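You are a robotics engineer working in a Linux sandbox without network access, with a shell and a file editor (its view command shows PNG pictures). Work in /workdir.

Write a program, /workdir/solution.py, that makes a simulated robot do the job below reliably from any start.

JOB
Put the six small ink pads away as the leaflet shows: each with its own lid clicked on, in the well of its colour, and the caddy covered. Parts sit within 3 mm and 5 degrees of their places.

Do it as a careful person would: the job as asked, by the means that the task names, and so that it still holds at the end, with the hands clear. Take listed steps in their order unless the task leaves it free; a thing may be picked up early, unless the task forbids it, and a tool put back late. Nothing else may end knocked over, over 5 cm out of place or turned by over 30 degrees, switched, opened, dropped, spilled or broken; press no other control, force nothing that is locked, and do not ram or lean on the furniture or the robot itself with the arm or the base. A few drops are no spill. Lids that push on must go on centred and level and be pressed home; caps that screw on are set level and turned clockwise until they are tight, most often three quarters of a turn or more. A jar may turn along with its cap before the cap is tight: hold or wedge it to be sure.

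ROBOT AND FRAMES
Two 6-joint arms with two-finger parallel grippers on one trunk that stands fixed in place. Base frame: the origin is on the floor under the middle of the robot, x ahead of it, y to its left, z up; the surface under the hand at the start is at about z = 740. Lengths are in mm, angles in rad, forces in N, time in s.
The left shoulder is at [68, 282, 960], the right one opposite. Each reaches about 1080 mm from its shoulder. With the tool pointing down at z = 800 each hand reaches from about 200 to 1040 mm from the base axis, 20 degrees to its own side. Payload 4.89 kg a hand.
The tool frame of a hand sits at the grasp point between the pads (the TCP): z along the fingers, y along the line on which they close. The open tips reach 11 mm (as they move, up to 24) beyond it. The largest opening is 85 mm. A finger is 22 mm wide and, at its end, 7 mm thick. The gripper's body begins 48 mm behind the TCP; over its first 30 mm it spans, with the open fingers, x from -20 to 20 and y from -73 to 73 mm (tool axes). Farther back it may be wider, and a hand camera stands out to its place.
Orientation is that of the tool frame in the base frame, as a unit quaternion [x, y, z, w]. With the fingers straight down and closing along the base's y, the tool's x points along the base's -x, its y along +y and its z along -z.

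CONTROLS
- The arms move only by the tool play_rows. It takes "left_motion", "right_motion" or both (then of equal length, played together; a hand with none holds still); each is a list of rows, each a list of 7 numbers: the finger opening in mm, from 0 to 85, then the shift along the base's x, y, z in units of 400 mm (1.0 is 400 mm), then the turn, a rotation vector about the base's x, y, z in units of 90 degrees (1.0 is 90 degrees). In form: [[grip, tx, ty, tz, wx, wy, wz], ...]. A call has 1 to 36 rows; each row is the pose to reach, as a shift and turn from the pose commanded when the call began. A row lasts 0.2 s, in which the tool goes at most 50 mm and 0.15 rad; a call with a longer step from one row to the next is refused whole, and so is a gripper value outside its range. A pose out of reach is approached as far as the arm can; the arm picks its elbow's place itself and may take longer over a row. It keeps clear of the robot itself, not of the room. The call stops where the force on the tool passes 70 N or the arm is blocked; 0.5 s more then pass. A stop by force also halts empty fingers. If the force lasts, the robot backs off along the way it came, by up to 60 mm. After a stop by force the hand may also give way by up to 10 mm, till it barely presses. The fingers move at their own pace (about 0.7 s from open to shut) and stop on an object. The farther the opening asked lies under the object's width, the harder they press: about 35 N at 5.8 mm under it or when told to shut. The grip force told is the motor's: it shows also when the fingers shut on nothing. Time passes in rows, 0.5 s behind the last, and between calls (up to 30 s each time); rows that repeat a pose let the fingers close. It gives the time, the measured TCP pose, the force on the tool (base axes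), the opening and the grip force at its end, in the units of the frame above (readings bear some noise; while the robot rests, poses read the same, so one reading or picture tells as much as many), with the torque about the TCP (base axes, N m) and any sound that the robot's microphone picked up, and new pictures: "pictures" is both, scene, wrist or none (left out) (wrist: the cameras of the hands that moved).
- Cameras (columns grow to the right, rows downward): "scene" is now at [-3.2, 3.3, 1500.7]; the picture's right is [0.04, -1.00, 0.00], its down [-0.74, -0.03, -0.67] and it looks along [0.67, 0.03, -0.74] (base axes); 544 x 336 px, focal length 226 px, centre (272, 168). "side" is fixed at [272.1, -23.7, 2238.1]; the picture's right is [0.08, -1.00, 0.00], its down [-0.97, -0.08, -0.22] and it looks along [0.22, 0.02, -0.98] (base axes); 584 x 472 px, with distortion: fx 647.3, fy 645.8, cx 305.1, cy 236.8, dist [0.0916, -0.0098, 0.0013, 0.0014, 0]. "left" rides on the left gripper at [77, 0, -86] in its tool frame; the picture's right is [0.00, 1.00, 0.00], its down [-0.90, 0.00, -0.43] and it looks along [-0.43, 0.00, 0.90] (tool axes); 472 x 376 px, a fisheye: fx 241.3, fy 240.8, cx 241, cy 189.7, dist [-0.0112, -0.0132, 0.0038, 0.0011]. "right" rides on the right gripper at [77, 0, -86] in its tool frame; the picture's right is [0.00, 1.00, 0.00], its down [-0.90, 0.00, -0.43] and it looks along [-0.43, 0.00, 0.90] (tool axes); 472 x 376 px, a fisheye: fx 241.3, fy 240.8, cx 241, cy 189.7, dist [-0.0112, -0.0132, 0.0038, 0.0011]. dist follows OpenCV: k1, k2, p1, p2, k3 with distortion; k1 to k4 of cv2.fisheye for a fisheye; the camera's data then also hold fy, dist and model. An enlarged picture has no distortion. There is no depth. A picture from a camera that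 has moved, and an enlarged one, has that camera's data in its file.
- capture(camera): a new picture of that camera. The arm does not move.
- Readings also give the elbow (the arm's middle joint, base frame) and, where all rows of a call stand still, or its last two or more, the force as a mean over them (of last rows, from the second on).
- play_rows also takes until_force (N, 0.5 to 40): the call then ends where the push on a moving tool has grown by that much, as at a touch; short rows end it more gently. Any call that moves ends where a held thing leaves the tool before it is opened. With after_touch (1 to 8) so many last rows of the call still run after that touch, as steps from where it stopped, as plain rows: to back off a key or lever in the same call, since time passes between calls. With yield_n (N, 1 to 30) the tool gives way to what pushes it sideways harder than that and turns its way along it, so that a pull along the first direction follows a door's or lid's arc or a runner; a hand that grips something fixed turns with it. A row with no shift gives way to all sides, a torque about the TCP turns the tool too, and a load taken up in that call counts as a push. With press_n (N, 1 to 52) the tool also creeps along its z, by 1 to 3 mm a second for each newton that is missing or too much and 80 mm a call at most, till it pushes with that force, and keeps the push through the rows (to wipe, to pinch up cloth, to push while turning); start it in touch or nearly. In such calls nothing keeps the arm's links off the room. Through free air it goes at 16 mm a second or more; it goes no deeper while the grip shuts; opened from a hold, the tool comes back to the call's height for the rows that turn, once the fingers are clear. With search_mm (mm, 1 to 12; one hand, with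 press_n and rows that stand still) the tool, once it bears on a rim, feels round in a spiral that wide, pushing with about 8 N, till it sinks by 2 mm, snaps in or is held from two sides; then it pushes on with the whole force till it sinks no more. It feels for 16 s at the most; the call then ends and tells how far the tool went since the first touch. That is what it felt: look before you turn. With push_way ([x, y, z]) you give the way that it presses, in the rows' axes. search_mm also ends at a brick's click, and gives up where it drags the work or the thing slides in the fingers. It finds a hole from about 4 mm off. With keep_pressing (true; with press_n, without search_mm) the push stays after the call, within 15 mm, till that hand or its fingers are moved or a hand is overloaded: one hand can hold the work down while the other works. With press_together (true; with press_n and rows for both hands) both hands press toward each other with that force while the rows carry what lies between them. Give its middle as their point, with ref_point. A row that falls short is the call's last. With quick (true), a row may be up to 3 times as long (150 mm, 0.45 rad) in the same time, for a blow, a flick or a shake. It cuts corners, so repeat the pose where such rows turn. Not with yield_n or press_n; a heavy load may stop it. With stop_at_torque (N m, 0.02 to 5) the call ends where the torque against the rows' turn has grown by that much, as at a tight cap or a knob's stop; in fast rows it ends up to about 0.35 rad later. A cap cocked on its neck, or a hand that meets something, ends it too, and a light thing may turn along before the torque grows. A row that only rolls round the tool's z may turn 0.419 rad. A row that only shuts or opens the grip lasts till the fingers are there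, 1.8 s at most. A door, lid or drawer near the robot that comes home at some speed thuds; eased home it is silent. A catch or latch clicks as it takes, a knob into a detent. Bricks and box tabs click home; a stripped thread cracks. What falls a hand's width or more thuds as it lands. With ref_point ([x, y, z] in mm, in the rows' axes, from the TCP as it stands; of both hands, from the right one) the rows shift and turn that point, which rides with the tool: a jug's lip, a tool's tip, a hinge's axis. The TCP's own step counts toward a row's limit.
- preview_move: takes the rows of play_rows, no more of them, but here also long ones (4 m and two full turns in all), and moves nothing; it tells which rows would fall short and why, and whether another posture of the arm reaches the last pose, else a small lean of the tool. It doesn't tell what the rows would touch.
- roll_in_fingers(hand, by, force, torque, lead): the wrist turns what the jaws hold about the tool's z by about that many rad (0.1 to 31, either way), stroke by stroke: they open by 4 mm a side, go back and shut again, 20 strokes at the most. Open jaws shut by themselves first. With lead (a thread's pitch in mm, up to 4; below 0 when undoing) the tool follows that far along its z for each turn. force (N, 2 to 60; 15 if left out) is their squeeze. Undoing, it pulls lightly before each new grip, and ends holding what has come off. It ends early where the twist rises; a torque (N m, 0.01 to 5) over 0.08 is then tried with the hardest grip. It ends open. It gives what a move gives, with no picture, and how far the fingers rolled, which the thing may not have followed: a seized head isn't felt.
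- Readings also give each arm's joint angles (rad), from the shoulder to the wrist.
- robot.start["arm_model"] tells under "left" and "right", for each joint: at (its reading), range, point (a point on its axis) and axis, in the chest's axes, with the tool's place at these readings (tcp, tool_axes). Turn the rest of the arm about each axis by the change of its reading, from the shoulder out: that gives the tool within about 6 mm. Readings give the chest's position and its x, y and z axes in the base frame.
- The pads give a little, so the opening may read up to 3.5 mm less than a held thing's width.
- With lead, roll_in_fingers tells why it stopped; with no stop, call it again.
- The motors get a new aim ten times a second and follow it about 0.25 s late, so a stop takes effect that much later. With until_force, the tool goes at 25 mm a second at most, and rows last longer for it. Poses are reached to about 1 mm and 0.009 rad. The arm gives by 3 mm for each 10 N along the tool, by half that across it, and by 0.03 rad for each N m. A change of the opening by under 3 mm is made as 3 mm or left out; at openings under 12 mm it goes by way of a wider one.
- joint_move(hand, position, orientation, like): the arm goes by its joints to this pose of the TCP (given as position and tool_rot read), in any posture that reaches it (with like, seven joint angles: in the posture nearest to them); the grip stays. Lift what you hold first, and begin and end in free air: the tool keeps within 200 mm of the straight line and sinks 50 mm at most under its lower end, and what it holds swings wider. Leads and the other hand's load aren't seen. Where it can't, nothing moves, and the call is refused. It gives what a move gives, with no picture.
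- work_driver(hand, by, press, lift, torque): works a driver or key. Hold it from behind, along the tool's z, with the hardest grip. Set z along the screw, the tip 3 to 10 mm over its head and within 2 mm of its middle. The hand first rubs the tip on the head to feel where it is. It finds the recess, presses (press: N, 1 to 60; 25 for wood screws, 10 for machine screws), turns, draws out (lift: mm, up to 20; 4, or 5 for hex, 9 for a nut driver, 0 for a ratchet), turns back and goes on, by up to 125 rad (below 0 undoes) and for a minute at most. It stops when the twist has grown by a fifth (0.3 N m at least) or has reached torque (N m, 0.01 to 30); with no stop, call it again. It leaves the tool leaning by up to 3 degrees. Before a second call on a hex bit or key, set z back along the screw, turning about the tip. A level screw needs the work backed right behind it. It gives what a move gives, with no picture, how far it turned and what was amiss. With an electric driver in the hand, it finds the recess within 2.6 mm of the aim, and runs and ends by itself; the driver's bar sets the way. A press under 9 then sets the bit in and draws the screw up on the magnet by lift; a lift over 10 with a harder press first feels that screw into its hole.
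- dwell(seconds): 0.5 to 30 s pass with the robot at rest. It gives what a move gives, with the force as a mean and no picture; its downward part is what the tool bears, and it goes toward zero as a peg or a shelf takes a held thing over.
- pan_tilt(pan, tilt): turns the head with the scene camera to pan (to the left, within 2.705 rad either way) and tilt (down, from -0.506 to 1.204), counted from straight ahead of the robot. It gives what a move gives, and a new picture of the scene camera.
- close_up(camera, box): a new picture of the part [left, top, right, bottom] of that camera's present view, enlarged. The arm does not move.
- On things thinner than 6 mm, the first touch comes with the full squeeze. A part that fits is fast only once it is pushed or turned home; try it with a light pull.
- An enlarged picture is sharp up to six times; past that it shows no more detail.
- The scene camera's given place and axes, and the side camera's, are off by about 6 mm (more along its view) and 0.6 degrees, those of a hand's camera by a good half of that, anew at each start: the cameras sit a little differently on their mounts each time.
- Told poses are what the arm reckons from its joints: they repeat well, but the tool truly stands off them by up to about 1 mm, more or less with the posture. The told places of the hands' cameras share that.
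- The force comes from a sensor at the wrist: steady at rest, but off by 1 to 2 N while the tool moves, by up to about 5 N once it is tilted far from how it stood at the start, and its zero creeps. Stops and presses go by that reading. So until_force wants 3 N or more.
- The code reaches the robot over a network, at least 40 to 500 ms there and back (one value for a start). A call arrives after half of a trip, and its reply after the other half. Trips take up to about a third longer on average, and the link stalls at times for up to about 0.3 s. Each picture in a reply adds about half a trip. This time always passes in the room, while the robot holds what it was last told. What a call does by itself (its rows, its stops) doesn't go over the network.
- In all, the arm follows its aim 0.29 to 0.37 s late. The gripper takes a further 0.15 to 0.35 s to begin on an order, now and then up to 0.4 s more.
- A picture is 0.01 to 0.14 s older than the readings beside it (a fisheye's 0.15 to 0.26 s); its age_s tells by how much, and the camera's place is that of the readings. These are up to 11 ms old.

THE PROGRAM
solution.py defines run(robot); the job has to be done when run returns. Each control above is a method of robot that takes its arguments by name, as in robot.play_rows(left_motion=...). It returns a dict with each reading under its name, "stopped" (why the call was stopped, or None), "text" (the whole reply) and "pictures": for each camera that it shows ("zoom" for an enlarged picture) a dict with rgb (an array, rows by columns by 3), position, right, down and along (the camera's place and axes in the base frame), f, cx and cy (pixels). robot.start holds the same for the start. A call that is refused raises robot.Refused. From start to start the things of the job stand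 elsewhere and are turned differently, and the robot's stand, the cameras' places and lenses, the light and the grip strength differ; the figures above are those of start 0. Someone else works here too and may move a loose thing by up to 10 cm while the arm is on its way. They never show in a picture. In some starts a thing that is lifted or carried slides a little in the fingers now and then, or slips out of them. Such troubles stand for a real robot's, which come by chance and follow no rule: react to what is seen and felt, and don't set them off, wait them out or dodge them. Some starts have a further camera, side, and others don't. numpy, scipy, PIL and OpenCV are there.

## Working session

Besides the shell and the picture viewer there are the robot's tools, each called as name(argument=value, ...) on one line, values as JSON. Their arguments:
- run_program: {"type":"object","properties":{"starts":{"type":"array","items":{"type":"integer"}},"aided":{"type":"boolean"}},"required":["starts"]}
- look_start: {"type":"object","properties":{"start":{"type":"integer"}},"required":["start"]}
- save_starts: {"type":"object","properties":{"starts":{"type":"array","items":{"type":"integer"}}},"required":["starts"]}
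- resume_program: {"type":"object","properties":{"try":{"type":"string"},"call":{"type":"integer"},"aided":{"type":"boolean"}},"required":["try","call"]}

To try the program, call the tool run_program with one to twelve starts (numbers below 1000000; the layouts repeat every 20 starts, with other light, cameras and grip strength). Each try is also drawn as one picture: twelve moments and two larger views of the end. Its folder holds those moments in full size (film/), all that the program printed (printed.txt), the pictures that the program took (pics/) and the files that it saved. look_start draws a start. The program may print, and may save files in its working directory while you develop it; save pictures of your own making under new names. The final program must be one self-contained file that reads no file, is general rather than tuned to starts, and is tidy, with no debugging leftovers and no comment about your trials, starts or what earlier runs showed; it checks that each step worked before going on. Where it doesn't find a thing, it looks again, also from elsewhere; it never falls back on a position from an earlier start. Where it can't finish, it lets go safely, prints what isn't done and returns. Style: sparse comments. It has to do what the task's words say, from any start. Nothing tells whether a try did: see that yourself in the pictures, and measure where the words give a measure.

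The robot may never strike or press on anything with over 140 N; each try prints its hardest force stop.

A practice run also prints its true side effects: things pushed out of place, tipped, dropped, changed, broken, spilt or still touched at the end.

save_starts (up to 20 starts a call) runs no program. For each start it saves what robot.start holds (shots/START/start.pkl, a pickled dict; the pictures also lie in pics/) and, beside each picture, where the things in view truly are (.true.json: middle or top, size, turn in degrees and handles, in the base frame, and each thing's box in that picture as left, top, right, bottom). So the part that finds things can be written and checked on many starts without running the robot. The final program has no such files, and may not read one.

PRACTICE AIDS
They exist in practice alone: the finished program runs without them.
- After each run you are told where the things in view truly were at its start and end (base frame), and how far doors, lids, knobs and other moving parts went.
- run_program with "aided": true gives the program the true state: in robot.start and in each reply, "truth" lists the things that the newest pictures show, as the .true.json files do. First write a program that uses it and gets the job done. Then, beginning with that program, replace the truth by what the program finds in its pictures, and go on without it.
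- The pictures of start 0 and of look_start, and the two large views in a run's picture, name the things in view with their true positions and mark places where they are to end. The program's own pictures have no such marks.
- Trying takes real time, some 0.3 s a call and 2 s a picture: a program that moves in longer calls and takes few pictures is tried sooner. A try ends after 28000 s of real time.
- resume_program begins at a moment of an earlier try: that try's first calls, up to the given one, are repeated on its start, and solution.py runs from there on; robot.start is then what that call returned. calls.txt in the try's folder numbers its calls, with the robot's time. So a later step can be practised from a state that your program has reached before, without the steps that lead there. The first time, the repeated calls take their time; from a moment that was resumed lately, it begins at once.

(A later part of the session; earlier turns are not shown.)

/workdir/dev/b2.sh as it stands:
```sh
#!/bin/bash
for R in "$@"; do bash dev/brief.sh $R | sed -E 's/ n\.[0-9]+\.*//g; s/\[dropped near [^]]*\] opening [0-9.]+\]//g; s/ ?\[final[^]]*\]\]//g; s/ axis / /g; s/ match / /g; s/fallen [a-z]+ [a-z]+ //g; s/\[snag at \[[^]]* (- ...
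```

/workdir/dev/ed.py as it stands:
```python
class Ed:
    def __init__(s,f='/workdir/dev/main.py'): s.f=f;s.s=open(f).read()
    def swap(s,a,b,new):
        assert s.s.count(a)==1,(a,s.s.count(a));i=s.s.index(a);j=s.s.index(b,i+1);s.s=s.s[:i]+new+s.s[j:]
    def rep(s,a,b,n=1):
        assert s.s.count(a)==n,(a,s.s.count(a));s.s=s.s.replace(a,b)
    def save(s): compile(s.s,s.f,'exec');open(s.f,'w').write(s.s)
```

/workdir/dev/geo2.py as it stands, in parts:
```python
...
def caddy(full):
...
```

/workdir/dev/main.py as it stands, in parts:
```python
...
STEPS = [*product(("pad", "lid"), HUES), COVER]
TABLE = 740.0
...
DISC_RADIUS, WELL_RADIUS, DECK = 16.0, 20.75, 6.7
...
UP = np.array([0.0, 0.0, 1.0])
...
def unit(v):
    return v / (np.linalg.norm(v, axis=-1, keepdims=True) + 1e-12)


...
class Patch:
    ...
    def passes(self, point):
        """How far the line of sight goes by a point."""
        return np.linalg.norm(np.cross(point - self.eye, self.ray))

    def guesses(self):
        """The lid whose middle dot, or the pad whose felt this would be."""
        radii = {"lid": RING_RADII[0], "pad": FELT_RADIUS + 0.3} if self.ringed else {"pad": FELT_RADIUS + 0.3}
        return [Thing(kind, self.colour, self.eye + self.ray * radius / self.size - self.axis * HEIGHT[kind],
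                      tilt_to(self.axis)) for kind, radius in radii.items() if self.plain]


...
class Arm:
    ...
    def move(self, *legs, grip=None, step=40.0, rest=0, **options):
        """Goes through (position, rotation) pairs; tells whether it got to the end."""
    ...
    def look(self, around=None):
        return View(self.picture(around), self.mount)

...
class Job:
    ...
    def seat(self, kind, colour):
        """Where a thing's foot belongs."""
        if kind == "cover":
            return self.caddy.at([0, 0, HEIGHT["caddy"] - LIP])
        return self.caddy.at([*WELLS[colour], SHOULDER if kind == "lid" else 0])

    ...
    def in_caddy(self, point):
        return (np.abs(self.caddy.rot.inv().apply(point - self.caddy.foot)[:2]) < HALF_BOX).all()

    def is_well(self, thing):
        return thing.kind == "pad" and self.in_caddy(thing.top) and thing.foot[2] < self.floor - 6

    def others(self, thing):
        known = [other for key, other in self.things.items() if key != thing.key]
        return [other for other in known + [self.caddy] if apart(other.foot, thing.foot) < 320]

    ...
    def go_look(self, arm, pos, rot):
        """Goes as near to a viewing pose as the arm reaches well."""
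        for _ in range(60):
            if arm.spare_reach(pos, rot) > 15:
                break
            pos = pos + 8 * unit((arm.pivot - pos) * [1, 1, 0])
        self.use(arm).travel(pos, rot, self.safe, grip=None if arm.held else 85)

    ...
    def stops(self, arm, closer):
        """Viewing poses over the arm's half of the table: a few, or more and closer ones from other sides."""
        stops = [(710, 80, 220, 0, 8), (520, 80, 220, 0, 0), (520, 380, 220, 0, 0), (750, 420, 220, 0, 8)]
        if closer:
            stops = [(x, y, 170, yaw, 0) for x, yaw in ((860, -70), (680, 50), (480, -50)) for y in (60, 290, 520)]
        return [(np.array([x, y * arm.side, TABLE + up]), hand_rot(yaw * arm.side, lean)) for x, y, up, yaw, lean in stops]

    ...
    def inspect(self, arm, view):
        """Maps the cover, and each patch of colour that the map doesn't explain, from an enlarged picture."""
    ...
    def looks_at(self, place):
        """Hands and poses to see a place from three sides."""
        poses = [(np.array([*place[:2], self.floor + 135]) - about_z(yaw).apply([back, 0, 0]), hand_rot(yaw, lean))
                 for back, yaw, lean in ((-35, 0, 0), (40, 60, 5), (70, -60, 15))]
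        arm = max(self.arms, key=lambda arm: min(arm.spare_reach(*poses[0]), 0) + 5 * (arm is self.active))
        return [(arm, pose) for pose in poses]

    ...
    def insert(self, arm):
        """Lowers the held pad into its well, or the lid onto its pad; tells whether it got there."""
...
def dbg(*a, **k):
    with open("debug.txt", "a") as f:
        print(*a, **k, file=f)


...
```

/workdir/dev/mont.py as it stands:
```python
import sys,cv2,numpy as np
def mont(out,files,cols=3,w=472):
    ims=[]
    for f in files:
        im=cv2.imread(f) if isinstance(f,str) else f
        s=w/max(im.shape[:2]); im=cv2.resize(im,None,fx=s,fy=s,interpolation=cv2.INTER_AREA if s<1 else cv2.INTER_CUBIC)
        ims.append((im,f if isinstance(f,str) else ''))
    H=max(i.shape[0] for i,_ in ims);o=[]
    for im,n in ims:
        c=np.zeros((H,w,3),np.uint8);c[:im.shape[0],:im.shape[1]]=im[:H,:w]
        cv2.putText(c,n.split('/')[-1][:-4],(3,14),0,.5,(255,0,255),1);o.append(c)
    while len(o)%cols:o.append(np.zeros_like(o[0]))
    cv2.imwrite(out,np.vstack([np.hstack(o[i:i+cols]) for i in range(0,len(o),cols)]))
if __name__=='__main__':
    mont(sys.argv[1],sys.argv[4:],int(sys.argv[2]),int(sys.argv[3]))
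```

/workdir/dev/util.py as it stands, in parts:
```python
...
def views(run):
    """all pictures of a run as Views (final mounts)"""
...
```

```bash
cd /workdir; bash dev/b2.sh runs/031* | grep -v "^All pads" | cut -c1-900; cat > /tmp/v10.py <<'E'
import sys,time; sys.path.insert(0,'/workdir/dev')
from util import *
V=views('runs/031_start73')
mont('/tmp/a.png',[V[len(V)+n].rgb[:,:,::-1].copy() for n in (-4,-3,-2,-1)],4,400)
E
python3 /tmp/v10.py
```

```text
== runs/031_start60
ready: K lz752.6/0.90 rz753.5/0.89.c1.0. | pP: s T4.8l-35 T1.0l-35 s ok | gP: s T1.1l40 s ok | oP: s T0.1l s ok | pL: s17 T2.1l P16T s ok | gL: s T1.4r P22F s P27T s ok | oL: s T1.4r P23F s P26T s ok | C: K s T0.2 s [cover off [ 0.2 -0.4 -0.5] tilt 0.0]
== runs/031_start65
ready: K lz753.7/0.89 rz755.3/0.89.c1.0. ok | bP: s T-0.0l s | gP:. s T-0.3l35 s ok | oP: s T-0.3l s ok | pL: s T1.6l P15T s ok | gL: s14 T1.7l P20F s P24T s ok | oL: s T1.2l P20F s P23T s | rL: s  | rL:. s T1.4l P19F s P28T s | C: K s T0.1 s [cover off [ 0.5 0.3 -0.2] tilt 0.0]
== runs/031_start70
ready: K lz755.3/0.85 rz753.3/0.89.c.4.c.3c.1c.7. ok | bP: s T0.1l s ok | yP: s s T1.0l-40 s | oP:. s12 s49 shut30.2 | oP:. [#70 no orange pad]. [#80 [1018. -44.5 782.4] [-0.02 0.93 0.36] 0.41]. [#89 [874.9 111.9 774.8] [0.04 1. 0.01] 0.40]. s T0.0l s ok | pL: s T1.6l P23T s ok | gL: s T1.6r P18T s ok | oL: s T1.5r15 P24T s ok | C: K s T0.1 s [cover off [ 0. 0.3 -0.2] tilt 0.0]
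== runs/031_start71
ready: K lz754./0.91 rz753.8/0.91.c1.0. ok | bP: s T0.2l s ok | yP: s T-0.2l-40 s ok | rP: s T0.3l5 s ok | bL: s T1.9l P19T s | gL: s s T1.9l P20T s | yL: s s T1.6l P18T s ok | rL: s T1.9l P18T s | C: K s T0.0 s [cover off [ 0. 0.4 -0.3] tilt 0.0]
== runs/031_start72
ready: K lz753.9/0.88 rz753.1/0.92.c.2c.4c.0c1.0. ok | bP: s T0.4l s | gP:. [#49 [995.5 119.4 773.8] [-0.9 -0.01 -0.44] 0.45]. s T0.1l35 s ok | oP: s T0.1l s ok | pL: s20 T1.7l P23F s P28T s ok | gL: s T1.7l P22T s ok | oL: s T1.8l P21T s ok | C: K s T0.0 s [cover off [ 0.3 0.2 -0.5] tilt 0.0]
== runs/031_start73
ready: K lz754.9/0.87 rz754.9/0.86.c1.0. ok | bP: s T-0.2l s ok | yP: s T0.1l-40 s ok | rP: s T-0.3l s ok | bL: s T1.8r P20F s P22T s ok | yL: s T1.5r P25T s ok | rL: s T1.5r P24F s P26T s | C: K s(6.1,0.45,0.00)c1.0 s T-0.3 s [cover off [0.4 0.9 0.1] tilt 0.0]
== runs/031_start74
ready: K lz753.8/0.91 rz754.3/0.87.c1.0. ok | bP: s T0.1l s ok | yP:. s T-0.2l-35 s ok | rP: s T0.2l40 s ok | bL: s T2.2r P14T s ok | yL: [#68 no yellow lid]. s T1.7r P14T s ok | rL: s20 T2.3r P21T s | C: K s T-0.1 s [cover off [ 1.5 -0.1 -0.7] tilt 0.0]
== runs/031_start75
ready: K lz754./0.90 rz753.5/0.92.c.1c.4c.2.c1.0. ok | bP: s T5.1l T1.4l s | gP:. s shut30.4 | gP:. s T0.8l40 s ok | oP: s T1.0l s ok | pL: s18 T1.8l P19T s ok | gL: s18 T1.2r P12T s ok | oL: s T2.0l P17T s ok | C: K s T0.1 s [cover off [-0. -0.6 -0.6] tilt 0.0]
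== runs/031_start76
ready: K lz754.2/0.86 rz755.8/0.88.c1.0. ok | bP: s T-0.1l s ok | yP: [#50 no yellow pad]. s T0.0l s ok | rP: s T0.1l40 s ok | bL: s T2.1r P25T s ok | yL: s T1.8r P20T s ok | rL: s T1.5l P22T s | C: K s T0.0 s [cover off [-0.1 -0.3 -0. ] tilt 0.0]
== runs/031_start77
ready: K lz753.8/0.89 rz753.7/0.88.c.8. ok | bP: s22  | bP:. s T0.8l s ok | yP: s [early touch 5.5 [ 0. -0.5 1. ]] D0(5.5) ok | oP: s T0.6r s ok | pL: s23 T2.3l P18T s ok | gL: s T1.5r P15T s ok | oL: s19 T1.8r P23T s ok | C: K s T0.0 s [cover off [-0. -0.1 -0.1] tilt 0.0]
```

View /tmp/a.png

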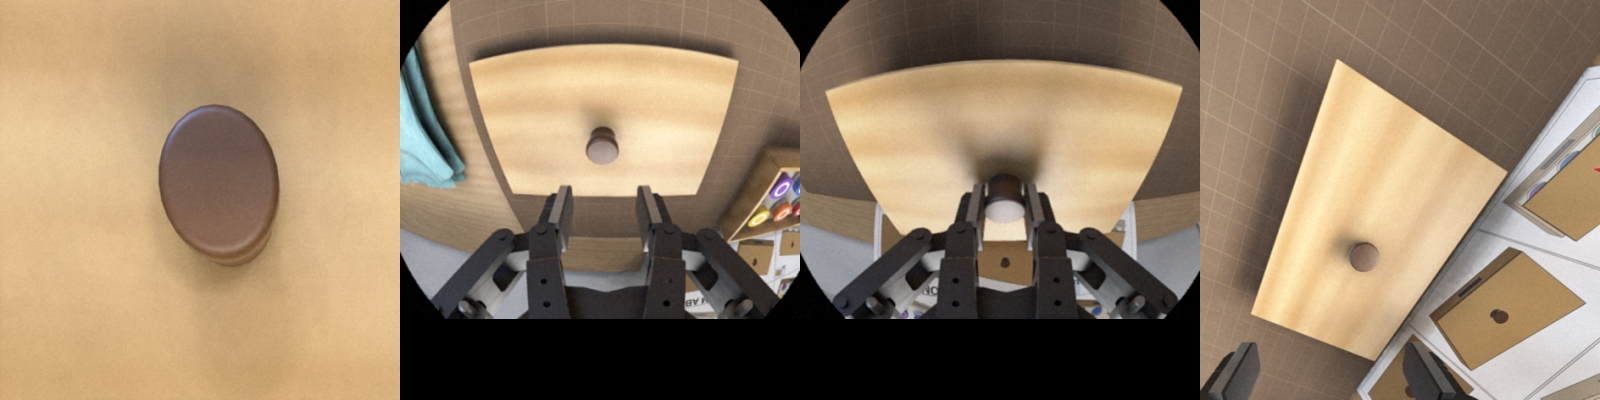

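```bash
cd /workdir && grep -B1 -A6 "check purple" runs/031_start73/debug.txt | cut -c1-120; awk '/^orange pad/{c++} c>=1&&c<=2' runs/031_start70/debug.txt | grep -v "scan" | cut -c1-130 | head -32; awk '/^green pad/{c++} c>=1&&c<=2' runs/031_start75/debug.txt | grep -v scan| cut -c1-130 | head -18; grep -A8 "no yellow" runs/031_start7[46]/debug.txt | cut -c1-150 | grep -i "yellow"; grep "map yellow" runs/031_start7[46]/debug.txt;  grep "map orange pad" runs/031_start70/debug.txt
```

```text
   [75]   caddy [819.5 -50.6 754.9] -0.1 -> [819.9 -50.7 754.8] -0.07 share 1.00
   [76]   check purple [ 0.2 -0.2 -0.8] 1.00
   check blue [ 0.5  1.  -0.8] 1.00
   check green [ 0.2  1.1 -0.7] 1.00
   check yellow [ 0.5 -0.1 -1.1] 1.00
   check orange [ 0.4  0.5 -0.9] 1.00
   check red [ 1.3  1.5 -1. ] 1.00
   [77]   saw cover at [ 825.2 -324.9  742.6] tilt 6.1 yaw 3.35 share 0.45 likeness 0.00
orange pad
   [52]   [53]   sighted red pad [907.2  79.1 738.7] tilt 4 from 249
   [54]   sighted orange pad [879.6  22.6 786.3] tilt 10 from 248
   [55]   sighted red pad [924.6 304.9 747.9] tilt 1 from 372
   [56]   [57]   [58]   [59]   [60]   saw orange pad at [888.1  15.4 774.6] tilt 11.6 hue 20
   [61]   saw orange pad at [909.1  14.1 775.9] tilt 48.9 hue 20
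   shut 30.2
orange pad
   [62]   [63]   sighted red pad [907.4  79.4 739.1] tilt 4 from 244
   [64]   sighted orange pad [881.3  24.7 786.9] tilt 10 from 244
   [65]   [66]   [67]   [68]   [69]   [70]   no orange pad
   [71]   [72]   sighted red pad [907.1  79.2 738.8] tilt 4 from 247
   [73]   sighted orange pad [906.2  17.4 739. ] tilt 4 from 247
   [78]   [79]   [80]   fallen orange pad [1018.   -44.5  782.4] axis [-0.02  0.93  0.36] match 0.41
   [81]   [82]   sighted red pad [908.4  76.3 737.8] tilt 5 from 249
   sighted yellow pad [910.  -47.8 753.9] tilt 1 from 249
   [87]   [88]   [89]   fallen orange pad [874.9 111.9 774.8] axis [0.04 1.   0.01] match 0.40
   [90]   [91]   sighted red pad [908.7  82.6 736.5] tilt 4 from 236
   sighted orange pad [907.3  21.  737.5] tilt 6 from 236
   [92]   sighted orange pad [922.2 225.6 746.2] tilt 1 from 237
   [93]   sighted red pad [908.5  82.5 736.7] tilt 4 from 265
   sighted yellow pad [910.4 -48.2 753.3] tilt 0 from 265
   sighted orange pad [907.6  20.5 737.1] tilt 6 from 265
   [94]   [95]   [96]   [97]   saw orange pad at [921.  225.1 747.8] tilt 0.4 hue 20
   shut 40.0
   [98]   in hand [ 0.7   1.1  -0.29] tilt 0.3 -> [ 0.75  1.16 -0.33]
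   target off [-0.46  0.26 -0.04]
   touch [ 0.61 -0.21  0.02] for [0. 0.] yaw 0 left True
   [99]   saw orange pad at [910.9  16.3 754.1] tilt 0.0 hue 20
red pad
   [100]   saw red pad at [923.8 304.2 748.3] tilt 0.4 hue 359
   shut 40.0
green pad
   [41]   [42]   sighted red pad [903.1 115.4 737.9] tilt 4 from 237
   [43]   sighted orange pad [902.3  53.7 738.4] tilt 4 from 232
   [44]   sighted green pad [838.8 115.1 739.1] tilt 4 from 219
   [45]   sighted yellow pad [902.5  -8.4 737.6] tilt 4 from 243
   [46]   sighted green pad [892.5 223.5 747. ] tilt 1 from 280
   [47]   sighted orange lid [730.4 371.6 745.8] tilt 0 from 351
   [48]   [49]   saw green pad at [893.2 223.2 747.5] tilt 0.3 hue 126
   shut 30.4
green pad
   [50]   [51]   sighted red pad [905.7 120.2 737.5] tilt 4 from 237
   [52]   sighted green pad [827.4 211.5 749.2] tilt 7 from 212
   [53]   sighted green pad [841.8 121.  738. ] tilt 4 from 232
   [54]   sighted orange pad [905.7  57.1 736.9] tilt 4 from 269
   [55]   [56]   saw green pad at [829.8 211.  747.3] tilt 0.5 hue 127
   shut 40.0
   [57]   in hand [0.09 0.54 0.08] tilt 0.2 -> [0.12 0.58 0.08]
   target off [-0.32  0.21 -0.01]
runs/031_start74/debug.txt:   [68]   no yellow lid
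runs/031_start74/debug.txt-   [69]   [70]   sighted yellow lid [ 649.2 -198.2  746.7] tilt 1 from 230
runs/031_start74/debug.txt-   [71]   saw yellow lid at [ 649.3 -198.   747.1] tilt 0.5 hue 43
runs/031_start74/debug.txt-   [73]   saw yellow lid at [ 844.3 -111.6  768.3] tilt 0.5 hue 42
runs/031_start76/debug.txt:   [50]   no yellow pad
runs/031_start76/debug.txt-   [51]   [52]   sighted yellow pad [809.8 444.4 748.3] tilt 4 from 220
runs/031_start76/debug.txt-   [53]   [54]   [55]   saw yellow pad at [810.7 442.8 748.6] tilt 0.5 hue 47
runs/031_start76/debug.txt-   [57]   saw yellow pad at [802.5  37.  755.1] tilt 0.3 hue 47
runs/031_start74/debug.txt:map yellow lid [ 612. -132.  745.] 0
runs/031_start76/debug.txt:map yellow lid [ 593. -161.  746.] 0
runs/031_start76/debug.txt:map yellow pad [863. 388. 749.] 0
```

```bash
cd /workdir && python3 - <<'E'
import sys; sys.path.insert(0,'dev')
from ed import Ed
e=Ed()
e.swap("    def is_well(self, thing):","    def others(",'''    def is_well(self, view, thing):
        """An empty well looks like a pad that is too low or, by its rim, like one that hovers before it."""
        if thing.kind != "pad" or not self.in_caddy(thing.top):
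            return False
        in_line = off_line(view.eye, thing.top, self.seat(*thing.key) + DECK * UP) < 7
        return thing.foot[2] < self.floor - 6 or (in_line and thing.foot[2] > self.floor + 16)

''')
e.rep("not self.is_well(thing) and","not self.is_well(view, thing) and")
e.rep("self.is_well(seen)","self.is_well(view, seen)")
e.rep('''def about_z(degrees):''','''def off_line(eye, towards, point):
    """How far the line of sight towards one point goes by another."""
    return np.linalg.norm(np.cross(point - eye, unit(towards - eye)), axis=-1)


def about_z(degrees):''')
e.rep('''            if share > 0.7 and TABLE - 15 < thing.foot[2] < TABLE + 65 and all(
                    np.linalg.norm(np.cross(other.top - view.eye, unit(thing.top - view.eye))) > 12 for other in seen):
''','''            is_new = all(off_line(view.eye, thing.top, other.top) > 12 for other in seen)
            if is_new and share > 0.7 and TABLE - 15 < thing.foot[2] < TABLE + 65:
''')
e.rep("places[np.linalg.norm(np.cross(point - view.eye, unit(places - view.eye)), axis=1) > 20]","places[off_line(view.eye, places, point) > 20]")
e.swap("    def passes(self, point):","    def guesses(self):","")
e.rep("any(patch.passes(top) < 14 for top in checked + [thing.top for thing in self.things.values()])","any(off_line(view.eye, place, top) < 14 for top in checked + [t.top for t in self.things.values()])")
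e.rep('''        for arm in self.arms[::-1]:
            for pose in self.stops(arm, False):
                self.go_look(arm, *pose)
                self.inspect(arm, arm.look())
''','''        for arm, pose in self.tour():
            if len(self.things) < len(STEPS):
                self.go_look(arm, *pose)
                self.inspect(arm, arm.look())
''')
e.rep('''    def match_caddy(self, view):''','''    def tour(self):
        left, right = self.arms
        return [(arm, pose) for arm, closer in ((right, False), (left, False), (left, True), (right, True))
                for pose in self.stops(arm, closer)]

    def match_caddy(self, view):''')
e.rep('''        looks += self.looks_at(self.caddy.foot)
        looks += [(arm, pose) for closer in (False, True) for arm in self.arms for pose in self.stops(arm, closer)]
        fallen, match = None, 0.0
        for arm, pose in looks:
''','''        fallen, match = None, 0.0
        for arm, pose in looks + self.looks_at(self.caddy.foot) + self.tour():
''')
e.rep('''            arm.move((pos + 30 * UP, rot), (pos + 14 * UP, rot), step=15.0)
            for _ in range(3):
''','''            is_free = arm.move((pos + 30 * UP, rot), (pos + 14 * UP, rot), step=5.0, until_force=10.0)
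            dbg(f"   BLOCKED {(arm.pos - pos).round(1)} {arm.force}\\n" * (not is_free), end="")
            for _ in range(3 if is_free else 0):
''')
e.save()
E
cp dev/main.py solution.py; cp dev/main.py dev/main_v9.py
```

```text
(no output)
```

run_program(starts=[78,79,80,81,82,83,84,85,86,87,88,89], aided=true)

```text
start 78: the program ran to its end; ended at 443 s after 295 calls; force stops 0; side effects: none; picture: runs/032_start78/film.png
truly, at the start (base frame, mm): ink caddy middle [811.0, -74.0, 768.0], turned 94.0 degrees; small ink pad middle [712.0, 232.0, 759.0], turned -27.0 degrees; small ink pad middle [730.0, 145.0, 759.0], turned 57.0 degrees; small ink pad middle [884.0, 359.0, 759.0], turned -17.0 degrees; small ink pad middle [864.0, 166.0, 759.0], turned 81.0 degrees; small ink pad middle [804.0, 325.0, 759.0], turned -62.0 degrees; small ink pad middle [630.0, 56.0, 759.0], turned -93.0 degrees; caddy cover middle [850.0, -406.0, 764.0], turned -2.0 degrees; small ink lid middle [633.0, -218.0, 754.0], turned 147.0 degrees; small ink lid middle [615.0, 137.0, 754.0], turned -13.0 degrees; small ink lid middle [647.0, -74.0, 754.0], turned -65.0 degrees; small ink lid middle [544.0, 88.0, 746.0], turned -140.0 degrees; small ink lid middle [620.0, -369.0, 754.0], turned 169.0 degrees; small ink lid middle [465.0, -202.0, 746.0], turned -109.0 degrees; brown project board middle [760.0, -50.0, 744.0], turned -90.0 degrees
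truly, at the end (base frame, mm): ink caddy middle [810.0, -70.0, 768.0], turned 93.0 degrees; small ink pad middle [780.0, -136.0, 765.0], turned -27.0 degrees; small ink pad middle [776.0, -71.0, 765.0], turned 56.0 degrees; small ink pad middle [773.0, -8.0, 765.0], turned -13.0 degrees; small ink pad middle [846.0, -132.0, 765.0], turned 46.0 degrees; small ink pad middle [842.0, -67.0, 765.0], turned -72.0 degrees; small ink pad middle [839.0, -4.0, 765.0], turned -88.0 degrees; caddy cover middle [810.0, -69.0, 799.0], turned 93.0 degrees; small ink lid middle [780.0, -136.0, 775.0], turned 153.0 degrees; small ink lid middle [776.0, -71.0, 775.0], turned -14.0 degrees; small ink lid middle [773.0, -8.0, 775.0], turned -72.0 degrees; small ink lid middle [846.0, -132.0, 775.0], turned -134.0 degrees; small ink lid middle [842.0, -67.0, 775.0], turned 169.0 degrees; small ink lid middle [839.0, -4.0, 775.0], turned -107.0 degrees; folded teal t-shirt middle [695.0, -632.0, 771.0], turned -89.0 degrees; folded teal t-shirt middle [698.0, -628.0, 750.0], turned -91.0 degrees
All pads are put away and the caddy is covered.

start 79: the program ran to its end; ended at 530 s after 303 calls; force stops 0; side effects: none; picture: runs/032_start79/film.png
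truly, at the start (base frame, mm): ink caddy middle [820.0, -50.0, 768.0], turned -90.0 degrees; small ink pad middle [793.0, 248.0, 759.0], turned -93.0 degrees; small ink pad middle [804.0, 102.0, 759.0], turned -11.0 degrees; small ink pad middle [884.0, 257.0, 759.0], turned -146.0 degrees; small ink pad middle [870.0, 130.0, 759.0], turned -90.0 degrees; small ink pad middle [728.0, 194.0, 759.0], turned 44.0 degrees; small ink pad middle [612.0, 319.0, 759.0], turned 139.0 degrees; caddy cover middle [830.0, -325.0, 764.0], turned -90.0 degrees; small ink lid middle [517.0, -163.0, 746.0], turned 20.0 degrees; small ink lid middle [566.0, 212.0, 746.0], turned 9.0 degrees; small ink lid middle [686.0, -295.0, 754.0], turned -55.0 degrees; small ink lid middle [639.0, 84.0, 754.0], turned -112.0 degrees; small ink lid middle [701.0, -442.0, 754.0], turned 8.0 degrees; small ink lid middle [590.0, -192.0, 754.0], turned 82.0 degrees; brown project board middle [760.0, -50.0, 744.0], turned -90.0 degrees; folded teal t-shirt middle [696.0, -632.0, 771.0], turned -89.0 degrees
truly, at the end (base frame, mm): ink caddy middle [820.0, -57.0, 768.0], turned -90.0 degrees; small ink pad middle [853.0, 8.0, 765.0], turned -52.0 degrees; small ink pad middle [853.0, -57.0, 765.0], turned 47.0 degrees; small ink pad middle [853.0, -120.0, 765.0], turned 175.0 degrees; small ink pad middle [786.0, 7.0, 765.0], turned -49.0 degrees; small ink pad middle [786.0, -57.0, 765.0], turned 45.0 degrees; small ink pad middle [787.0, -122.0, 765.0], turned 98.0 degrees; caddy cover middle [821.0, -58.0, 799.0], turned -90.0 degrees; small ink lid middle [853.0, 8.0, 775.0], turned 25.0 degrees; small ink lid middle [853.0, -57.0, 775.0], turned 9.0 degrees; small ink lid middle [853.0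, -120.0, 775.0], turned -54.0 degrees; small ink lid middle [786.0, 7.0, 775.0], turned -111.0 degrees; small ink lid middle [786.0, -57.0, 775.0], turned 7.0 degrees; small ink lid middle [787.0, -122.0, 775.0], turned 81.0 degrees; folded teal t-shirt middle [696.0, -632.0, 771.0], turned -89.0 degrees; folded teal t-shirt middle [699.0, -628.0, 750.0], turned -91.0 degrees
All pads are put away and the caddy is covered.

start 80: the program ran to its end; ended at 528 s after 330 calls; force stops 0; side effects: none; picture: runs/032_start80/film.png
truly, at the start (base frame, mm): ink caddy middle [820.0, -50.0, 768.0], turned -90.0 degrees; small ink pad middle [805.0, 342.0, 759.0], turned -120.0 degrees; small ink pad middle [797.0, 121.0, 759.0], turned -155.0 degrees; small ink pad middle [874.0, 376.0, 759.0], turned 149.0 degrees; small ink pad middle [867.0, 103.0, 759.0], turned -71.0 degrees; small ink pad middle [778.0, 216.0, 759.0], turned 7.0 degrees; small ink pad middle [538.0, 56.0, 751.0], turned 30.0 degrees; caddy cover middle [818.0, -315.0, 764.0], turned 89.0 degrees; small ink lid middle [651.0, 15.0, 754.0], turned -43.0 degrees; small ink lid middle [466.0, 142.0, 746.0], turned -11.0 degrees; small ink lid middle [567.0, -232.0, 746.0], turned -39.0 degrees; small ink lid middle [646.0, -345.0, 754.0], turned 163.0 degrees; small ink lid middle [701.0, -229.0, 754.0], turned 1.0 degrees; small ink lid middle [581.0, -154.0, 752.0], turned -164.0 degrees; brown project board middle [760.0, -50.0, 744.0], turned -90.0 degrees
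truly, at the end (base frame, mm): ink caddy middle [819.0, -56.0, 768.0], turned -90.0 degrees; small ink pad middle [852.0, 7.0, 765.0], turned -85.0 degrees; small ink pad middle [852.0, -57.0, 765.0], turned -116.0 degrees; small ink pad middle [852.0, -120.0, 765.0], turned 109.0 degrees; small ink pad middle [786.0, 9.0, 765.0], turned 30.0 degrees; small ink pad middle [786.0, -56.0, 765.0], turned 7.0 degrees; small ink pad middle [787.0, -120.0, 765.0], turned 29.0 degrees; caddy cover middle [819.0, -57.0, 799.0], turned 90.0 degrees; small ink lid middle [852.0, 7.0, 775.0], turned -47.0 degrees; small ink lid middle [852.0, -57.0, 775.0], turned -11.0 degrees; small ink lid middle [786.0, 9.0, 775.0], turned -138.0 degrees; small ink lid middle [786.0, -56.0, 775.0], turned 0.0 degrees; small ink lid middle [787.0, -120.0, 775.0], turned -165.0 degrees; folded teal t-shirt middle [695.0, -632.0, 771.0], turned -89.0 degrees; folded teal t-shirt middle [698.0, -628.0, 750.0], turned -91.0 degrees
red lid: slipped out of the fingers
All pads are put away and the caddy is covered.

start 81: the program ran to its end; ended at 501 s after 325 calls; force stops 0; side effects: none; picture: runs/032_start81/film.png
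truly, at the start (base frame, mm): ink caddy middle [870.0, 0.0, 768.0], turned -90.0 degrees; small ink pad middle [772.0, 246.0, 759.0], turned -18.0 degrees; small ink pad middle [896.0, 210.0, 759.0], turned 43.0 degrees; small ink pad middle [970.0, 329.0, 759.0], turned -115.0 degrees; small ink pad middle [833.0, 200.0, 759.0], turned -96.0 degrees; small ink pad middle [820.0, 366.0, 759.0], turned 100.0 degrees; small ink pad middle [608.0, 123.0, 751.0], turned 166.0 degrees; caddy cover middle [880.0, -275.0, 764.0], turned -90.0 degrees; small ink lid middle [572.0, -7.0, 746.0], turned 18.0 degrees; small ink lid middle [705.0, 389.0, 754.0], turned 71.0 degrees; small ink lid middle [646.0, -225.0, 754.0], turned -102.0 degrees; small ink lid middle [629.0, -331.0, 751.0], turned 133.0 degrees; small ink lid middle [755.0, -308.0, 754.0], turned 136.0 degrees; small ink lid middle [695.0, -155.0, 754.0], turned 95.0 degrees; brown project board middle [810.0, 0.0, 744.0], turned -90.0 degrees
truly, at the end (base frame, mm): ink caddy middle [870.0, -7.0, 768.0], turned -90.0 degrees; small ink pad middle [902.0, 57.0, 765.0], turned 25.0 degrees; small ink pad middle [902.0, -7.0, 765.0], turned 43.0 degrees; small ink pad middle [903.0, -70.0, 765.0], turned -157.0 degrees; small ink pad middle [836.0, 56.0, 765.0], turned -57.0 degrees; small ink pad middle [836.0, -7.0, 765.0], turned 99.0 degrees; small ink pad middle [837.0, -71.0, 765.0], turned 161.0 degrees; caddy cover middle [870.0, -8.0, 799.0], turned -90.0 degrees; small ink lid middle [902.0, 57.0, 775.0], turned 22.0 degrees; small ink lid middle [902.0, -7.0, 775.0], turned 75.0 degrees; small ink lid middle [903.0, -70.0, 775.0], turned -102.0 degrees; small ink lid middle [836.0, 56.0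, 775.0], turned 133.0 degrees; small ink lid middle [836.0, -7.0, 775.0], turned 135.0 degrees; small ink lid middle [837.0, -71.0, 775.0], turned 96.0 degrees; folded teal t-shirt middle [745.0, -582.0, 771.0], turned -89.0 degrees; folded teal t-shirt middle [748.0, -578.0, 750.0], turned -91.0 degrees
All pads are put away and the caddy is covered.

start 82: the program ran to its end; ended at 492 s after 344 calls; force stops 0; side effects: none; picture: runs/032_start82/film.png
truly, at the start (base frame, mm): ink caddy middle [770.0, 0.0, 768.0], turned -90.0 degrees; small ink pad middle [716.0, 437.0, 757.0], turned -178.0 degrees; small ink pad middle [710.0, 233.0, 759.0], turned 66.0 degrees; small ink pad middle [807.0, 377.0, 759.0], turned -25.0 degrees; small ink pad middle [736.0, 165.0, 759.0], turned -95.0 degrees; small ink pad middle [765.0, 310.0, 759.0], turned 155.0 degrees; small ink pad middle [558.0, 334.0, 759.0], turned 68.0 degrees; caddy cover middle [780.0, -275.0, 764.0], turned -90.0 degrees; small ink lid middle [531.0, -34.0, 752.0], turned 1.0 degrees; small ink lid middle [531.0, -155.0, 751.0], turned 82.0 degrees; small ink lid middle [571.0, -396.0, 754.0], turned 173.0 degrees; small ink lid middle [438.0, -213.0, 746.0], turned -9.0 degrees; small ink lid middle [642.0, -411.0, 754.0], turned 157.0 degrees; small ink lid middle [586.0, -294.0, 754.0], turned 103.0 degrees; folded teal t-shirt middle [645.0, -582.0, 771.0], turned -89.0 degrees; folded teal t-shirt middle [648.0, -578.0, 750.0], turned -91.0 degrees
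truly, at the end (base frame, mm): ink caddy middle [769.0, -6.0, 768.0], turned -90.0 degrees; small ink pad middle [803.0, 59.0, 765.0], turned -52.0 degrees; small ink pad middle [802.0, -7.0, 765.0], turned 65.0 degrees; small ink pad middle [802.0, -70.0, 765.0], turned -74.0 degrees; small ink pad middle [737.0, 58.0, 765.0], turned -59.0 degrees; small ink pad middle [736.0, -6.0, 765.0], turned 154.0 degrees; small ink pad middle [736.0, -70.0, 765.0], turned 63.0 degrees; caddy cover middle [770.0, -7.0, 799.0], turned -90.0 degrees; small ink lid middle [803.0, 59.0, 775.0], turned 0.0 degrees; small ink lid middle [802.0, -7.0, 775.0], turned 81.0 degrees; small ink lid middle [802.0, -70.0, 775.0], turned 175.0 degrees; small ink lid middle [737.0, 58.0, 775.0], turned -6.0 degrees; small ink lid middle [736.0, -6.0, 775.0], turned 154.0 degrees; small ink lid middle [736.0, -70.0, 775.0], turned 103.0 degrees; folded teal t-shirt middle [645.0, -582.0, 771.0], turned -89.0 degrees; folded teal t-shirt middle [648.0, -578.0, 750.0], turned -91.0 degrees
red pad: slipped out of the fingers
All pads are put away and the caddy is covered.

start 83: the program ran to its end; ended at 479 s after 310 calls; force stops 0; side effects: none; picture: runs/032_start83/film.png
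truly, at the start (base frame, mm): ink caddy middle [822.0, 0.0, 768.0], turned -90.0 degrees; small ink pad middle [835.0, 422.0, 759.0], turned -174.0 degrees; small ink pad middle [727.0, 173.0, 759.0], turned -54.0 degrees; small ink pad middle [930.0, 312.0, 759.0], turned 72.0 degrees; small ink pad middle [806.0, 174.0, 759.0], turned 125.0 degrees; small ink pad middle [783.0, 247.0, 759.0], turned 10.0 degrees; small ink pad middle [599.0, 325.0, 759.0], turned 64.0 degrees; caddy cover middle [832.0, -275.0, 764.0], turned -90.0 degrees; small ink lid middle [589.0, -332.0, 753.0], turned 85.0 degrees; small ink lid middle [621.0, 158.0, 754.0], turned -168.0 degrees; small ink lid middle [581.0, -149.0, 751.0], turned 6.0 degrees; small ink lid middle [554.0, -83.0, 746.0], turned 85.0 degrees; small ink lid middle [671.0, -253.0, 754.0], turned -135.0 degrees; small ink lid middle [531.0, 128.0, 746.0], turned -137.0 degrees; brown project board middle [761.0, -1.0, 744.0], turned -90.0 degrees
truly, at the end (base frame, mm): ink caddy middle [821.0, -7.0, 768.0], turned -90.0 degrees; small ink pad middle [853.0, 57.0, 765.0], turned -173.0 degrees; small ink pad middle [853.0, -7.0, 765.0], turned -54.0 degrees; small ink pad middle [854.0, -71.0, 765.0], turned 32.0 degrees; small ink pad middle [787.0, 57.0, 765.0], turned 175.0 degrees; small ink pad middle [788.0, -8.0, 765.0], turned 10.0 degrees; small ink pad middle [788.0, -71.0, 765.0], turned 24.0 degrees; caddy cover middle [822.0, -8.0, 799.0], turned -90.0 degrees; small ink lid middle [853.0, 57.0, 775.0], turned 84.0 degrees; small ink lid middle [853.0, -7.0, 775.0], turned -169.0 degrees; small ink lid middle [854.0, -71.0, 775.0], turned 5.0 degrees; small ink lid middle [787.0, 57.0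, 775.0], turned 85.0 degrees; small ink lid middle [788.0, -8.0, 775.0], turned -132.0 degrees; small ink lid middle [788.0, -71.0, 775.0], turned -136.0 degrees; folded teal t-shirt middle [695.0, -582.0, 771.0], turned -89.0 degrees; folded teal t-shirt middle [698.0, -578.0, 750.0], turned -91.0 degrees
All pads are put away and the caddy is covered.

start 84: the program ran to its end; ended at 379 s after 260 calls; force stops 0; side effects: none; picture: runs/032_start84/film.png
truly, at the start (base frame, mm): ink caddy middle [820.0, -50.0, 768.0], turned -90.0 degrees; small ink pad middle [881.0, 209.0, 759.0], turned 139.0 degrees; small ink pad middle [809.0, 144.0, 759.0], turned 32.0 degrees; small ink pad middle [810.0, 387.0, 757.0], turned 30.0 degrees; small ink pad middle [738.0, 159.0, 759.0], turned -170.0 degrees; small ink pad middle [747.0, 386.0, 758.0], turned -82.0 degrees; small ink pad middle [616.0, 154.0, 759.0], turned 176.0 degrees; caddy cover middle [793.0, -308.0, 764.0], turned 83.0 degrees; small ink lid middle [545.0, -360.0, 746.0], turned -133.0 degrees; small ink lid middle [583.0, -94.0, 752.0], turned 53.0 degrees; small ink lid middle [632.0, -18.0, 754.0], turned -78.0 degrees; small ink lid middle [647.0, 84.0, 754.0], turned 120.0 degrees; small ink lid middle [650.0, -410.0, 754.0], turned -90.0 degrees; small ink lid middle [597.0, -276.0, 754.0], turned 75.0 degrees; brown project board middle [760.0, -50.0, 744.0], turned -90.0 degrees
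truly, at the end (base frame, mm): ink caddy middle [820.0, -50.0, 768.0], turned -90.0 degrees; small ink pad middle [853.0, 14.0, 765.0], turned 175.0 degrees; small ink pad middle [854.0, -49.0, 765.0], turned 31.0 degrees; small ink pad middle [852.0, -113.0, 765.0], turned 87.0 degrees; small ink pad middle [786.0, 14.0, 765.0], turned -128.0 degrees; small ink pad middle [747.0, 387.0, 757.0], turned -82.0 degrees; small ink pad middle [786.0, -114.0, 765.0], turned 137.0 degrees; caddy cover middle [793.0, -308.0, 764.0], turned 83.0 degrees; small ink lid middle [853.0, 14.0, 775.0], turned -130.0 degrees; small ink lid middle [854.0, -49.0, 775.0], turned 51.0 degrees; small ink lid middle [852.0, -113.0, 775.0], turned -79.0 degrees; small ink lid middle [786.0, 14.0, 775.0], turned 120.0 degrees; small ink lid middle [650.0, -410.0, 754.0], turned -90.0 degrees; small ink lid middle [786.0, -114.0, 775.0], turned 76.0 degrees; folded teal t-shirt middle [695.0, -632.0, 771.0], turned -89.0 degrees; folded teal t-shirt middle [698.0, -628.0, 750.0], turned -91.0 degrees
blue pad: it lies out of reach
blue pad: it lies out of reach
Not done: blue pad, blue lid, cover

start 85: the program ran to its end; ended at 586 s after 381 calls; force stops 0; side effects: none; picture: runs/032_start85/film.png
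truly, at the start (base frame, mm): ink caddy middle [823.0, 96.0, 768.0], turned -90.0 degrees; small ink pad middle [749.0, 373.0, 759.0], turned -7.0 degrees; small ink pad middle [797.0, 274.0, 759.0], turned -97.0 degrees; small ink pad middle [871.0, 532.0, 758.0], turned 131.0 degrees; small ink pad middle [875.0, 276.0, 759.0], turned -90.0 degrees; small ink pad middle [754.0, 489.0, 759.0], turned -19.0 degrees; small ink pad middle [587.0, 444.0, 757.0], turned 85.0 degrees; caddy cover middle [831.0, -179.0, 764.0], turned -90.0 degrees; small ink lid middle [560.0, -243.0, 746.0], turned 118.0 degrees; small ink lid middle [623.0, 291.0, 754.0], turned -114.0 degrees; small ink lid middle [671.0, 98.0, 754.0], turned 74.0 degrees; small ink lid middle [579.0, -97.0, 751.0], turned 56.0 degrees; small ink lid middle [569.0, -18.0, 746.0], turned -92.0 degrees; small ink lid middle [670.0, -148.0, 754.0], turned -106.0 degrees; brown project board middle [763.0, 97.0, 744.0], turned -90.0 degrees
truly, at the end (base frame, mm): ink caddy middle [822.0, 90.0, 768.0], turned -90.0 degrees; small ink pad middle [855.0, 154.0, 765.0], turned 32.0 degrees; small ink pad middle [855.0, 89.0, 765.0], turned -87.0 degrees; small ink pad middle [854.0, 26.0, 765.0], turned 179.0 degrees; small ink pad middle [790.0, 154.0, 765.0], turned -51.0 degrees; small ink pad middle [788.0, 90.0, 765.0], turned 133.0 degrees; small ink pad middle [790.0, 26.0, 765.0], turned 80.0 degrees; caddy cover middle [823.0, 89.0, 799.0], turned -90.0 degrees; small ink lid middle [855.0, 154.0, 775.0], turned 118.0 degrees; small ink lid middle [855.0, 89.0, 775.0], turned -114.0 degrees; small ink lid middle [854.0, 26.0, 775.0], turned 75.0 degrees; small ink lid middle [790.0, 154.0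, 775.0], turned 52.0 degrees; small ink lid middle [788.0, 90.0, 775.0], turned -92.0 degrees; small ink lid middle [790.0, 26.0, 775.0], turned -103.0 degrees; folded teal t-shirt middle [695.0, -482.0, 771.0], turned -89.0 degrees; folded teal t-shirt middle [698.0, -478.0, 750.0], turned -91.0 degrees
blue pad: slipped out of the fingers
red pad: slipped out of the fingers
All pads are put away and the caddy is covered.

start 86: the program ran to its end; ended at 666 s after 356 calls; force stops 0; side effects: none; picture: runs/032_start86/film.png
truly, at the start (base frame, mm): ink caddy middle [689.0, 72.0, 768.0], turned -89.0 degrees; small ink pad middle [666.0, 343.0, 759.0], turned 31.0 degrees; small ink pad middle [639.0, 279.0, 759.0], turned -81.0 degrees; small ink pad middle [686.0, 412.0, 759.0], turned 141.0 degrees; small ink pad middle [711.0, 255.0, 759.0], turned 86.0 degrees; small ink pad middle [822.0, 312.0, 759.0], turned 45.0 degrees; small ink pad middle [574.0, 372.0, 759.0], turned -179.0 degrees; caddy cover middle [730.0, -225.0, 764.0], turned -90.0 degrees; small ink lid middle [608.0, -355.0, 754.0], turned -21.0 degrees; small ink lid middle [529.0, 48.0, 754.0], turned -83.0 degrees; small ink lid middle [365.0, 24.0, 746.0], turned -171.0 degrees; small ink lid middle [548.0, -217.0, 754.0], turned -138.0 degrees; small ink lid middle [414.0, -231.0, 746.0], turned -31.0 degrees; small ink lid middle [503.0, 205.0, 754.0], turned 108.0 degrees; brown project board middle [660.0, 50.0, 744.0], turned -90.0 degrees; ink caddy leaflet middle [926.0, 50.0, 873.0], turned -90.0 degrees
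truly, at the end (base frame, mm): ink caddy middle [689.0, 73.0, 768.0], turned -90.0 degrees; small ink pad middle [721.0, 136.0, 765.0], turned 69.0 degrees; small ink pad middle [721.0, 72.0, 765.0], turned -91.0 degrees; small ink pad middle [722.0, 8.0, 765.0], turned 136.0 degrees; small ink pad middle [656.0, 136.0, 765.0], turned 125.0 degrees; small ink pad middle [655.0, 73.0, 765.0], turned 46.0 degrees; small ink pad middle [657.0, 8.0, 765.0], turned -174.0 degrees; caddy cover middle [690.0, 73.0, 799.0], turned -90.0 degrees; small ink lid middle [721.0, 136.0, 775.0], turned -25.0 degrees; small ink lid middle [721.0, 72.0, 775.0], turned -81.0 degrees; small ink lid middle [722.0, 8.0, 775.0], turned -174.0 degrees; small ink lid middle [656.0, 136.0, 775.0], turned -136.0 degrees; small ink lid middle [655.0, 73.0, 775.0], turned -29.0 degrees; small ink lid middle [657.0, 8.0, 775.0], turned 103.0 degrees; folded teal t-shirt middle [595.0, -532.0, 771.0], turned -89.0 degrees; folded teal t-shirt middle [598.0, -528.0, 750.0], turned -91.0 degrees
red pad: slipped out of the fingers
All pads are put away and the caddy is covered.

start 87: the program ran to its end; ended at 495 s after 300 calls; force stops 0; side effects: none; picture: runs/032_start87/film.png
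truly, at the start (base frame, mm): ink caddy middle [720.0, 50.0, 768.0], turned -90.0 degrees; small ink pad middle [797.0, 487.0, 758.0], turned 4.0 degrees; small ink pad middle [628.0, 255.0, 759.0], turned 111.0 degrees; small ink pad middle [756.0, 336.0, 759.0], turned 85.0 degrees; small ink pad middle [718.0, 208.0, 759.0], turned 56.0 degrees; small ink pad middle [724.0, 419.0, 759.0], turned -105.0 degrees; small ink pad middle [478.0, 95.0, 756.0], turned 96.0 degrees; caddy cover middle [749.0, -297.0, 764.0], turned -174.0 degrees; small ink lid middle [493.0, -16.0, 754.0], turned -50.0 degrees; small ink lid middle [528.0, 223.0, 754.0], turned -1.0 degrees; small ink lid middle [549.0, -172.0, 754.0], turned -4.0 degrees; small ink lid middle [556.0, 290.0, 754.0], turned 103.0 degrees; small ink lid middle [521.0, -113.0, 754.0], turned 162.0 degrees; small ink lid middle [450.0, -237.0, 746.0], turned 22.0 degrees; brown project board middle [660.0, 50.0, 744.0], turned -90.0 degrees; ink caddy leaflet middle [926.0, 50.0, 873.0], turned -90.0 degrees
truly, at the end (base frame, mm): ink caddy middle [719.0, 45.0, 768.0], turned -90.0 degrees; small ink pad middle [752.0, 109.0, 765.0], turned -45.0 degrees; small ink pad middle [752.0, 44.0, 765.0], turned 110.0 degrees; small ink pad middle [752.0, -20.0, 765.0], turned 51.0 degrees; small ink pad middle [685.0, 109.0, 765.0], turned 133.0 degrees; small ink pad middle [686.0, 44.0, 765.0], turned -104.0 degrees; small ink pad middle [686.0, -19.0, 765.0], turned 57.0 degrees; caddy cover middle [720.0, 44.0, 799.0], turned -90.0 degrees; small ink lid middle [752.0, 109.0, 775.0], turned -50.0 degrees; small ink lid middle [752.0, 44.0, 775.0], turned 0.0 degrees; small ink lid middle [752.0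, -20.0, 775.0], turned -1.0 degrees; small ink lid middle [685.0, 109.0, 775.0], turned 103.0 degrees; small ink lid middle [686.0, 44.0, 775.0], turned 173.0 degrees; small ink lid middle [686.0, -19.0, 775.0], turned 22.0 degrees; folded teal t-shirt middle [596.0, -532.0, 771.0], turned -89.0 degrees; folded teal t-shirt middle [599.0, -528.0, 750.0], turned -91.0 degrees
All pads are put away and the caddy is covered.

start 88: the program ran to its end; ended at 561 s after 324 calls; force stops 0; side effects: none; picture: runs/032_start88/film.png
truly, at the start (base frame, mm): ink caddy middle [815.0, -39.0, 768.0], turned -91.0 degrees; small ink pad middle [938.0, 337.0, 757.0], turned 61.0 degrees; small ink pad middle [762.0, 118.0, 759.0], turned -119.0 degrees; small ink pad middle [763.0, 398.0, 758.0], turned 93.0 degrees; small ink pad middle [842.0, 125.0, 759.0], turned 163.0 degrees; small ink pad middle [836.0, 390.0, 759.0], turned 178.0 degrees; small ink pad middle [676.0, 203.0, 759.0], turned -73.0 degrees; caddy cover middle [822.0, -314.0, 764.0], turned -91.0 degrees; small ink lid middle [607.0, -265.0, 754.0], turned -89.0 degrees; small ink lid middle [584.0, -171.0, 754.0], turned -75.0 degrees; small ink lid middle [675.0, -438.0, 754.0], turned 110.0 degrees; small ink lid middle [635.0, 98.0, 754.0], turned -163.0 degrees; small ink lid middle [606.0, -400.0, 754.0], turned -114.0 degrees; small ink lid middle [509.0, 48.0, 746.0], turned -160.0 degrees; folded teal t-shirt middle [696.0, -632.0, 771.0], turned -89.0 degrees; folded teal t-shirt middle [699.0, -628.0, 750.0], turned -91.0 degrees
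truly, at the end (base frame, mm): ink caddy middle [814.0, -45.0, 768.0], turned -90.0 degrees; small ink pad middle [848.0, 19.0, 765.0], turned 61.0 degrees; small ink pad middle [847.0, -46.0, 765.0], turned -69.0 degrees; small ink pad middle [846.0, -109.0, 765.0], turned 178.0 degrees; small ink pad middle [781.0, 19.0, 765.0], turned -127.0 degrees; small ink pad middle [782.0, -44.0, 765.0], turned 180.0 degrees; small ink pad middle [781.0, -109.0, 765.0], turned -114.0 degrees; caddy cover middle [815.0, -46.0, 799.0], turned -90.0 degrees; small ink lid middle [848.0, 19.0, 775.0], turned -88.0 degrees; small ink lid middle [847.0, -46.0, 775.0], turned -76.0 degrees; small ink lid middle [846.0, -109.0, 775.0], turned 110.0 degrees; small ink lid middle [781.0, 19.0, 775.0], turned -162.0 degrees; small ink lid middle [782.0, -44.0, 775.0], turned -114.0 degrees; small ink lid middle [781.0, -109.0, 775.0], turned -156.0 degrees; folded teal t-shirt middle [696.0, -632.0, 771.0], turned -89.0 degrees; folded teal t-shirt middle [699.0, -628.0, 750.0], turned -91.0 degrees
All pads are put away and the caddy is covered.

start 89: the program ran to its end; ended at 530 s after 321 calls; force stops 0; side effects: none; picture: runs/032_start89/film.png
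truly, at the start (base frame, mm): ink caddy middle [770.0, 0.0, 768.0], turned -90.0 degrees; small ink pad middle [746.0, 357.0, 759.0], turned -23.0 degrees; small ink pad middle [755.0, 164.0, 759.0], turned 129.0 degrees; small ink pad middle [820.0, 415.0, 759.0], turned 114.0 degrees; small ink pad middle [841.0, 226.0, 759.0], turned 97.0 degrees; small ink pad middle [695.0, 261.0, 759.0], turned 52.0 degrees; small ink pad middle [646.0, 415.0, 759.0], turned -55.0 degrees; caddy cover middle [780.0, -275.0, 764.0], turned -90.0 degrees; small ink lid middle [621.0, -167.0, 754.0], turned -131.0 degrees; small ink lid middle [548.0, -120.0, 754.0], turned 100.0 degrees; small ink lid middle [529.0, -341.0, 751.0], turned 144.0 degrees; small ink lid middle [478.0, 29.0, 746.0], turned 15.0 degrees; small ink lid middle [633.0, -356.0, 754.0], turned 134.0 degrees; small ink lid middle [627.0, 68.0, 754.0], turned 38.0 degrees; brown project board middle [710.0, 0.0, 744.0], turned -90.0 degrees
truly, at the end (base frame, mm): ink caddy middle [770.0, -5.0, 768.0], turned -90.0 degrees; small ink pad middle [802.0, 59.0, 765.0], turned 12.0 degrees; small ink pad middle [803.0, -6.0, 765.0], turned 170.0 degrees; small ink pad middle [802.0, -69.0, 765.0], turned 75.0 degrees; small ink pad middle [738.0, 58.0, 765.0], turned 138.0 degrees; small ink pad middle [737.0, -5.0, 765.0], turned 63.0 degrees; small ink pad middle [738.0, -70.0, 765.0], turned -58.0 degrees; caddy cover middle [771.0, -6.0, 799.0], turned -90.0 degrees; small ink lid middle [802.0, 59.0, 775.0], turned -129.0 degrees; small ink lid middle [803.0, -6.0, 775.0], turned 101.0 degrees; small ink lid middle [802.0, -69.0, 775.0], turned 146.0 degrees; small ink lid middle [738.0, 58.0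, 775.0], turned 16.0 degrees; small ink lid middle [737.0, -5.0, 775.0], turned 132.0 degrees; small ink lid middle [738.0, -70.0, 775.0], turned 39.0 degrees; folded teal t-shirt middle [645.0, -582.0, 771.0], turned -89.0 degrees; folded teal t-shirt middle [648.0, -578.0, 750.0], turned -91.0 degrees
All pads are put away and the caddy is covered.
```

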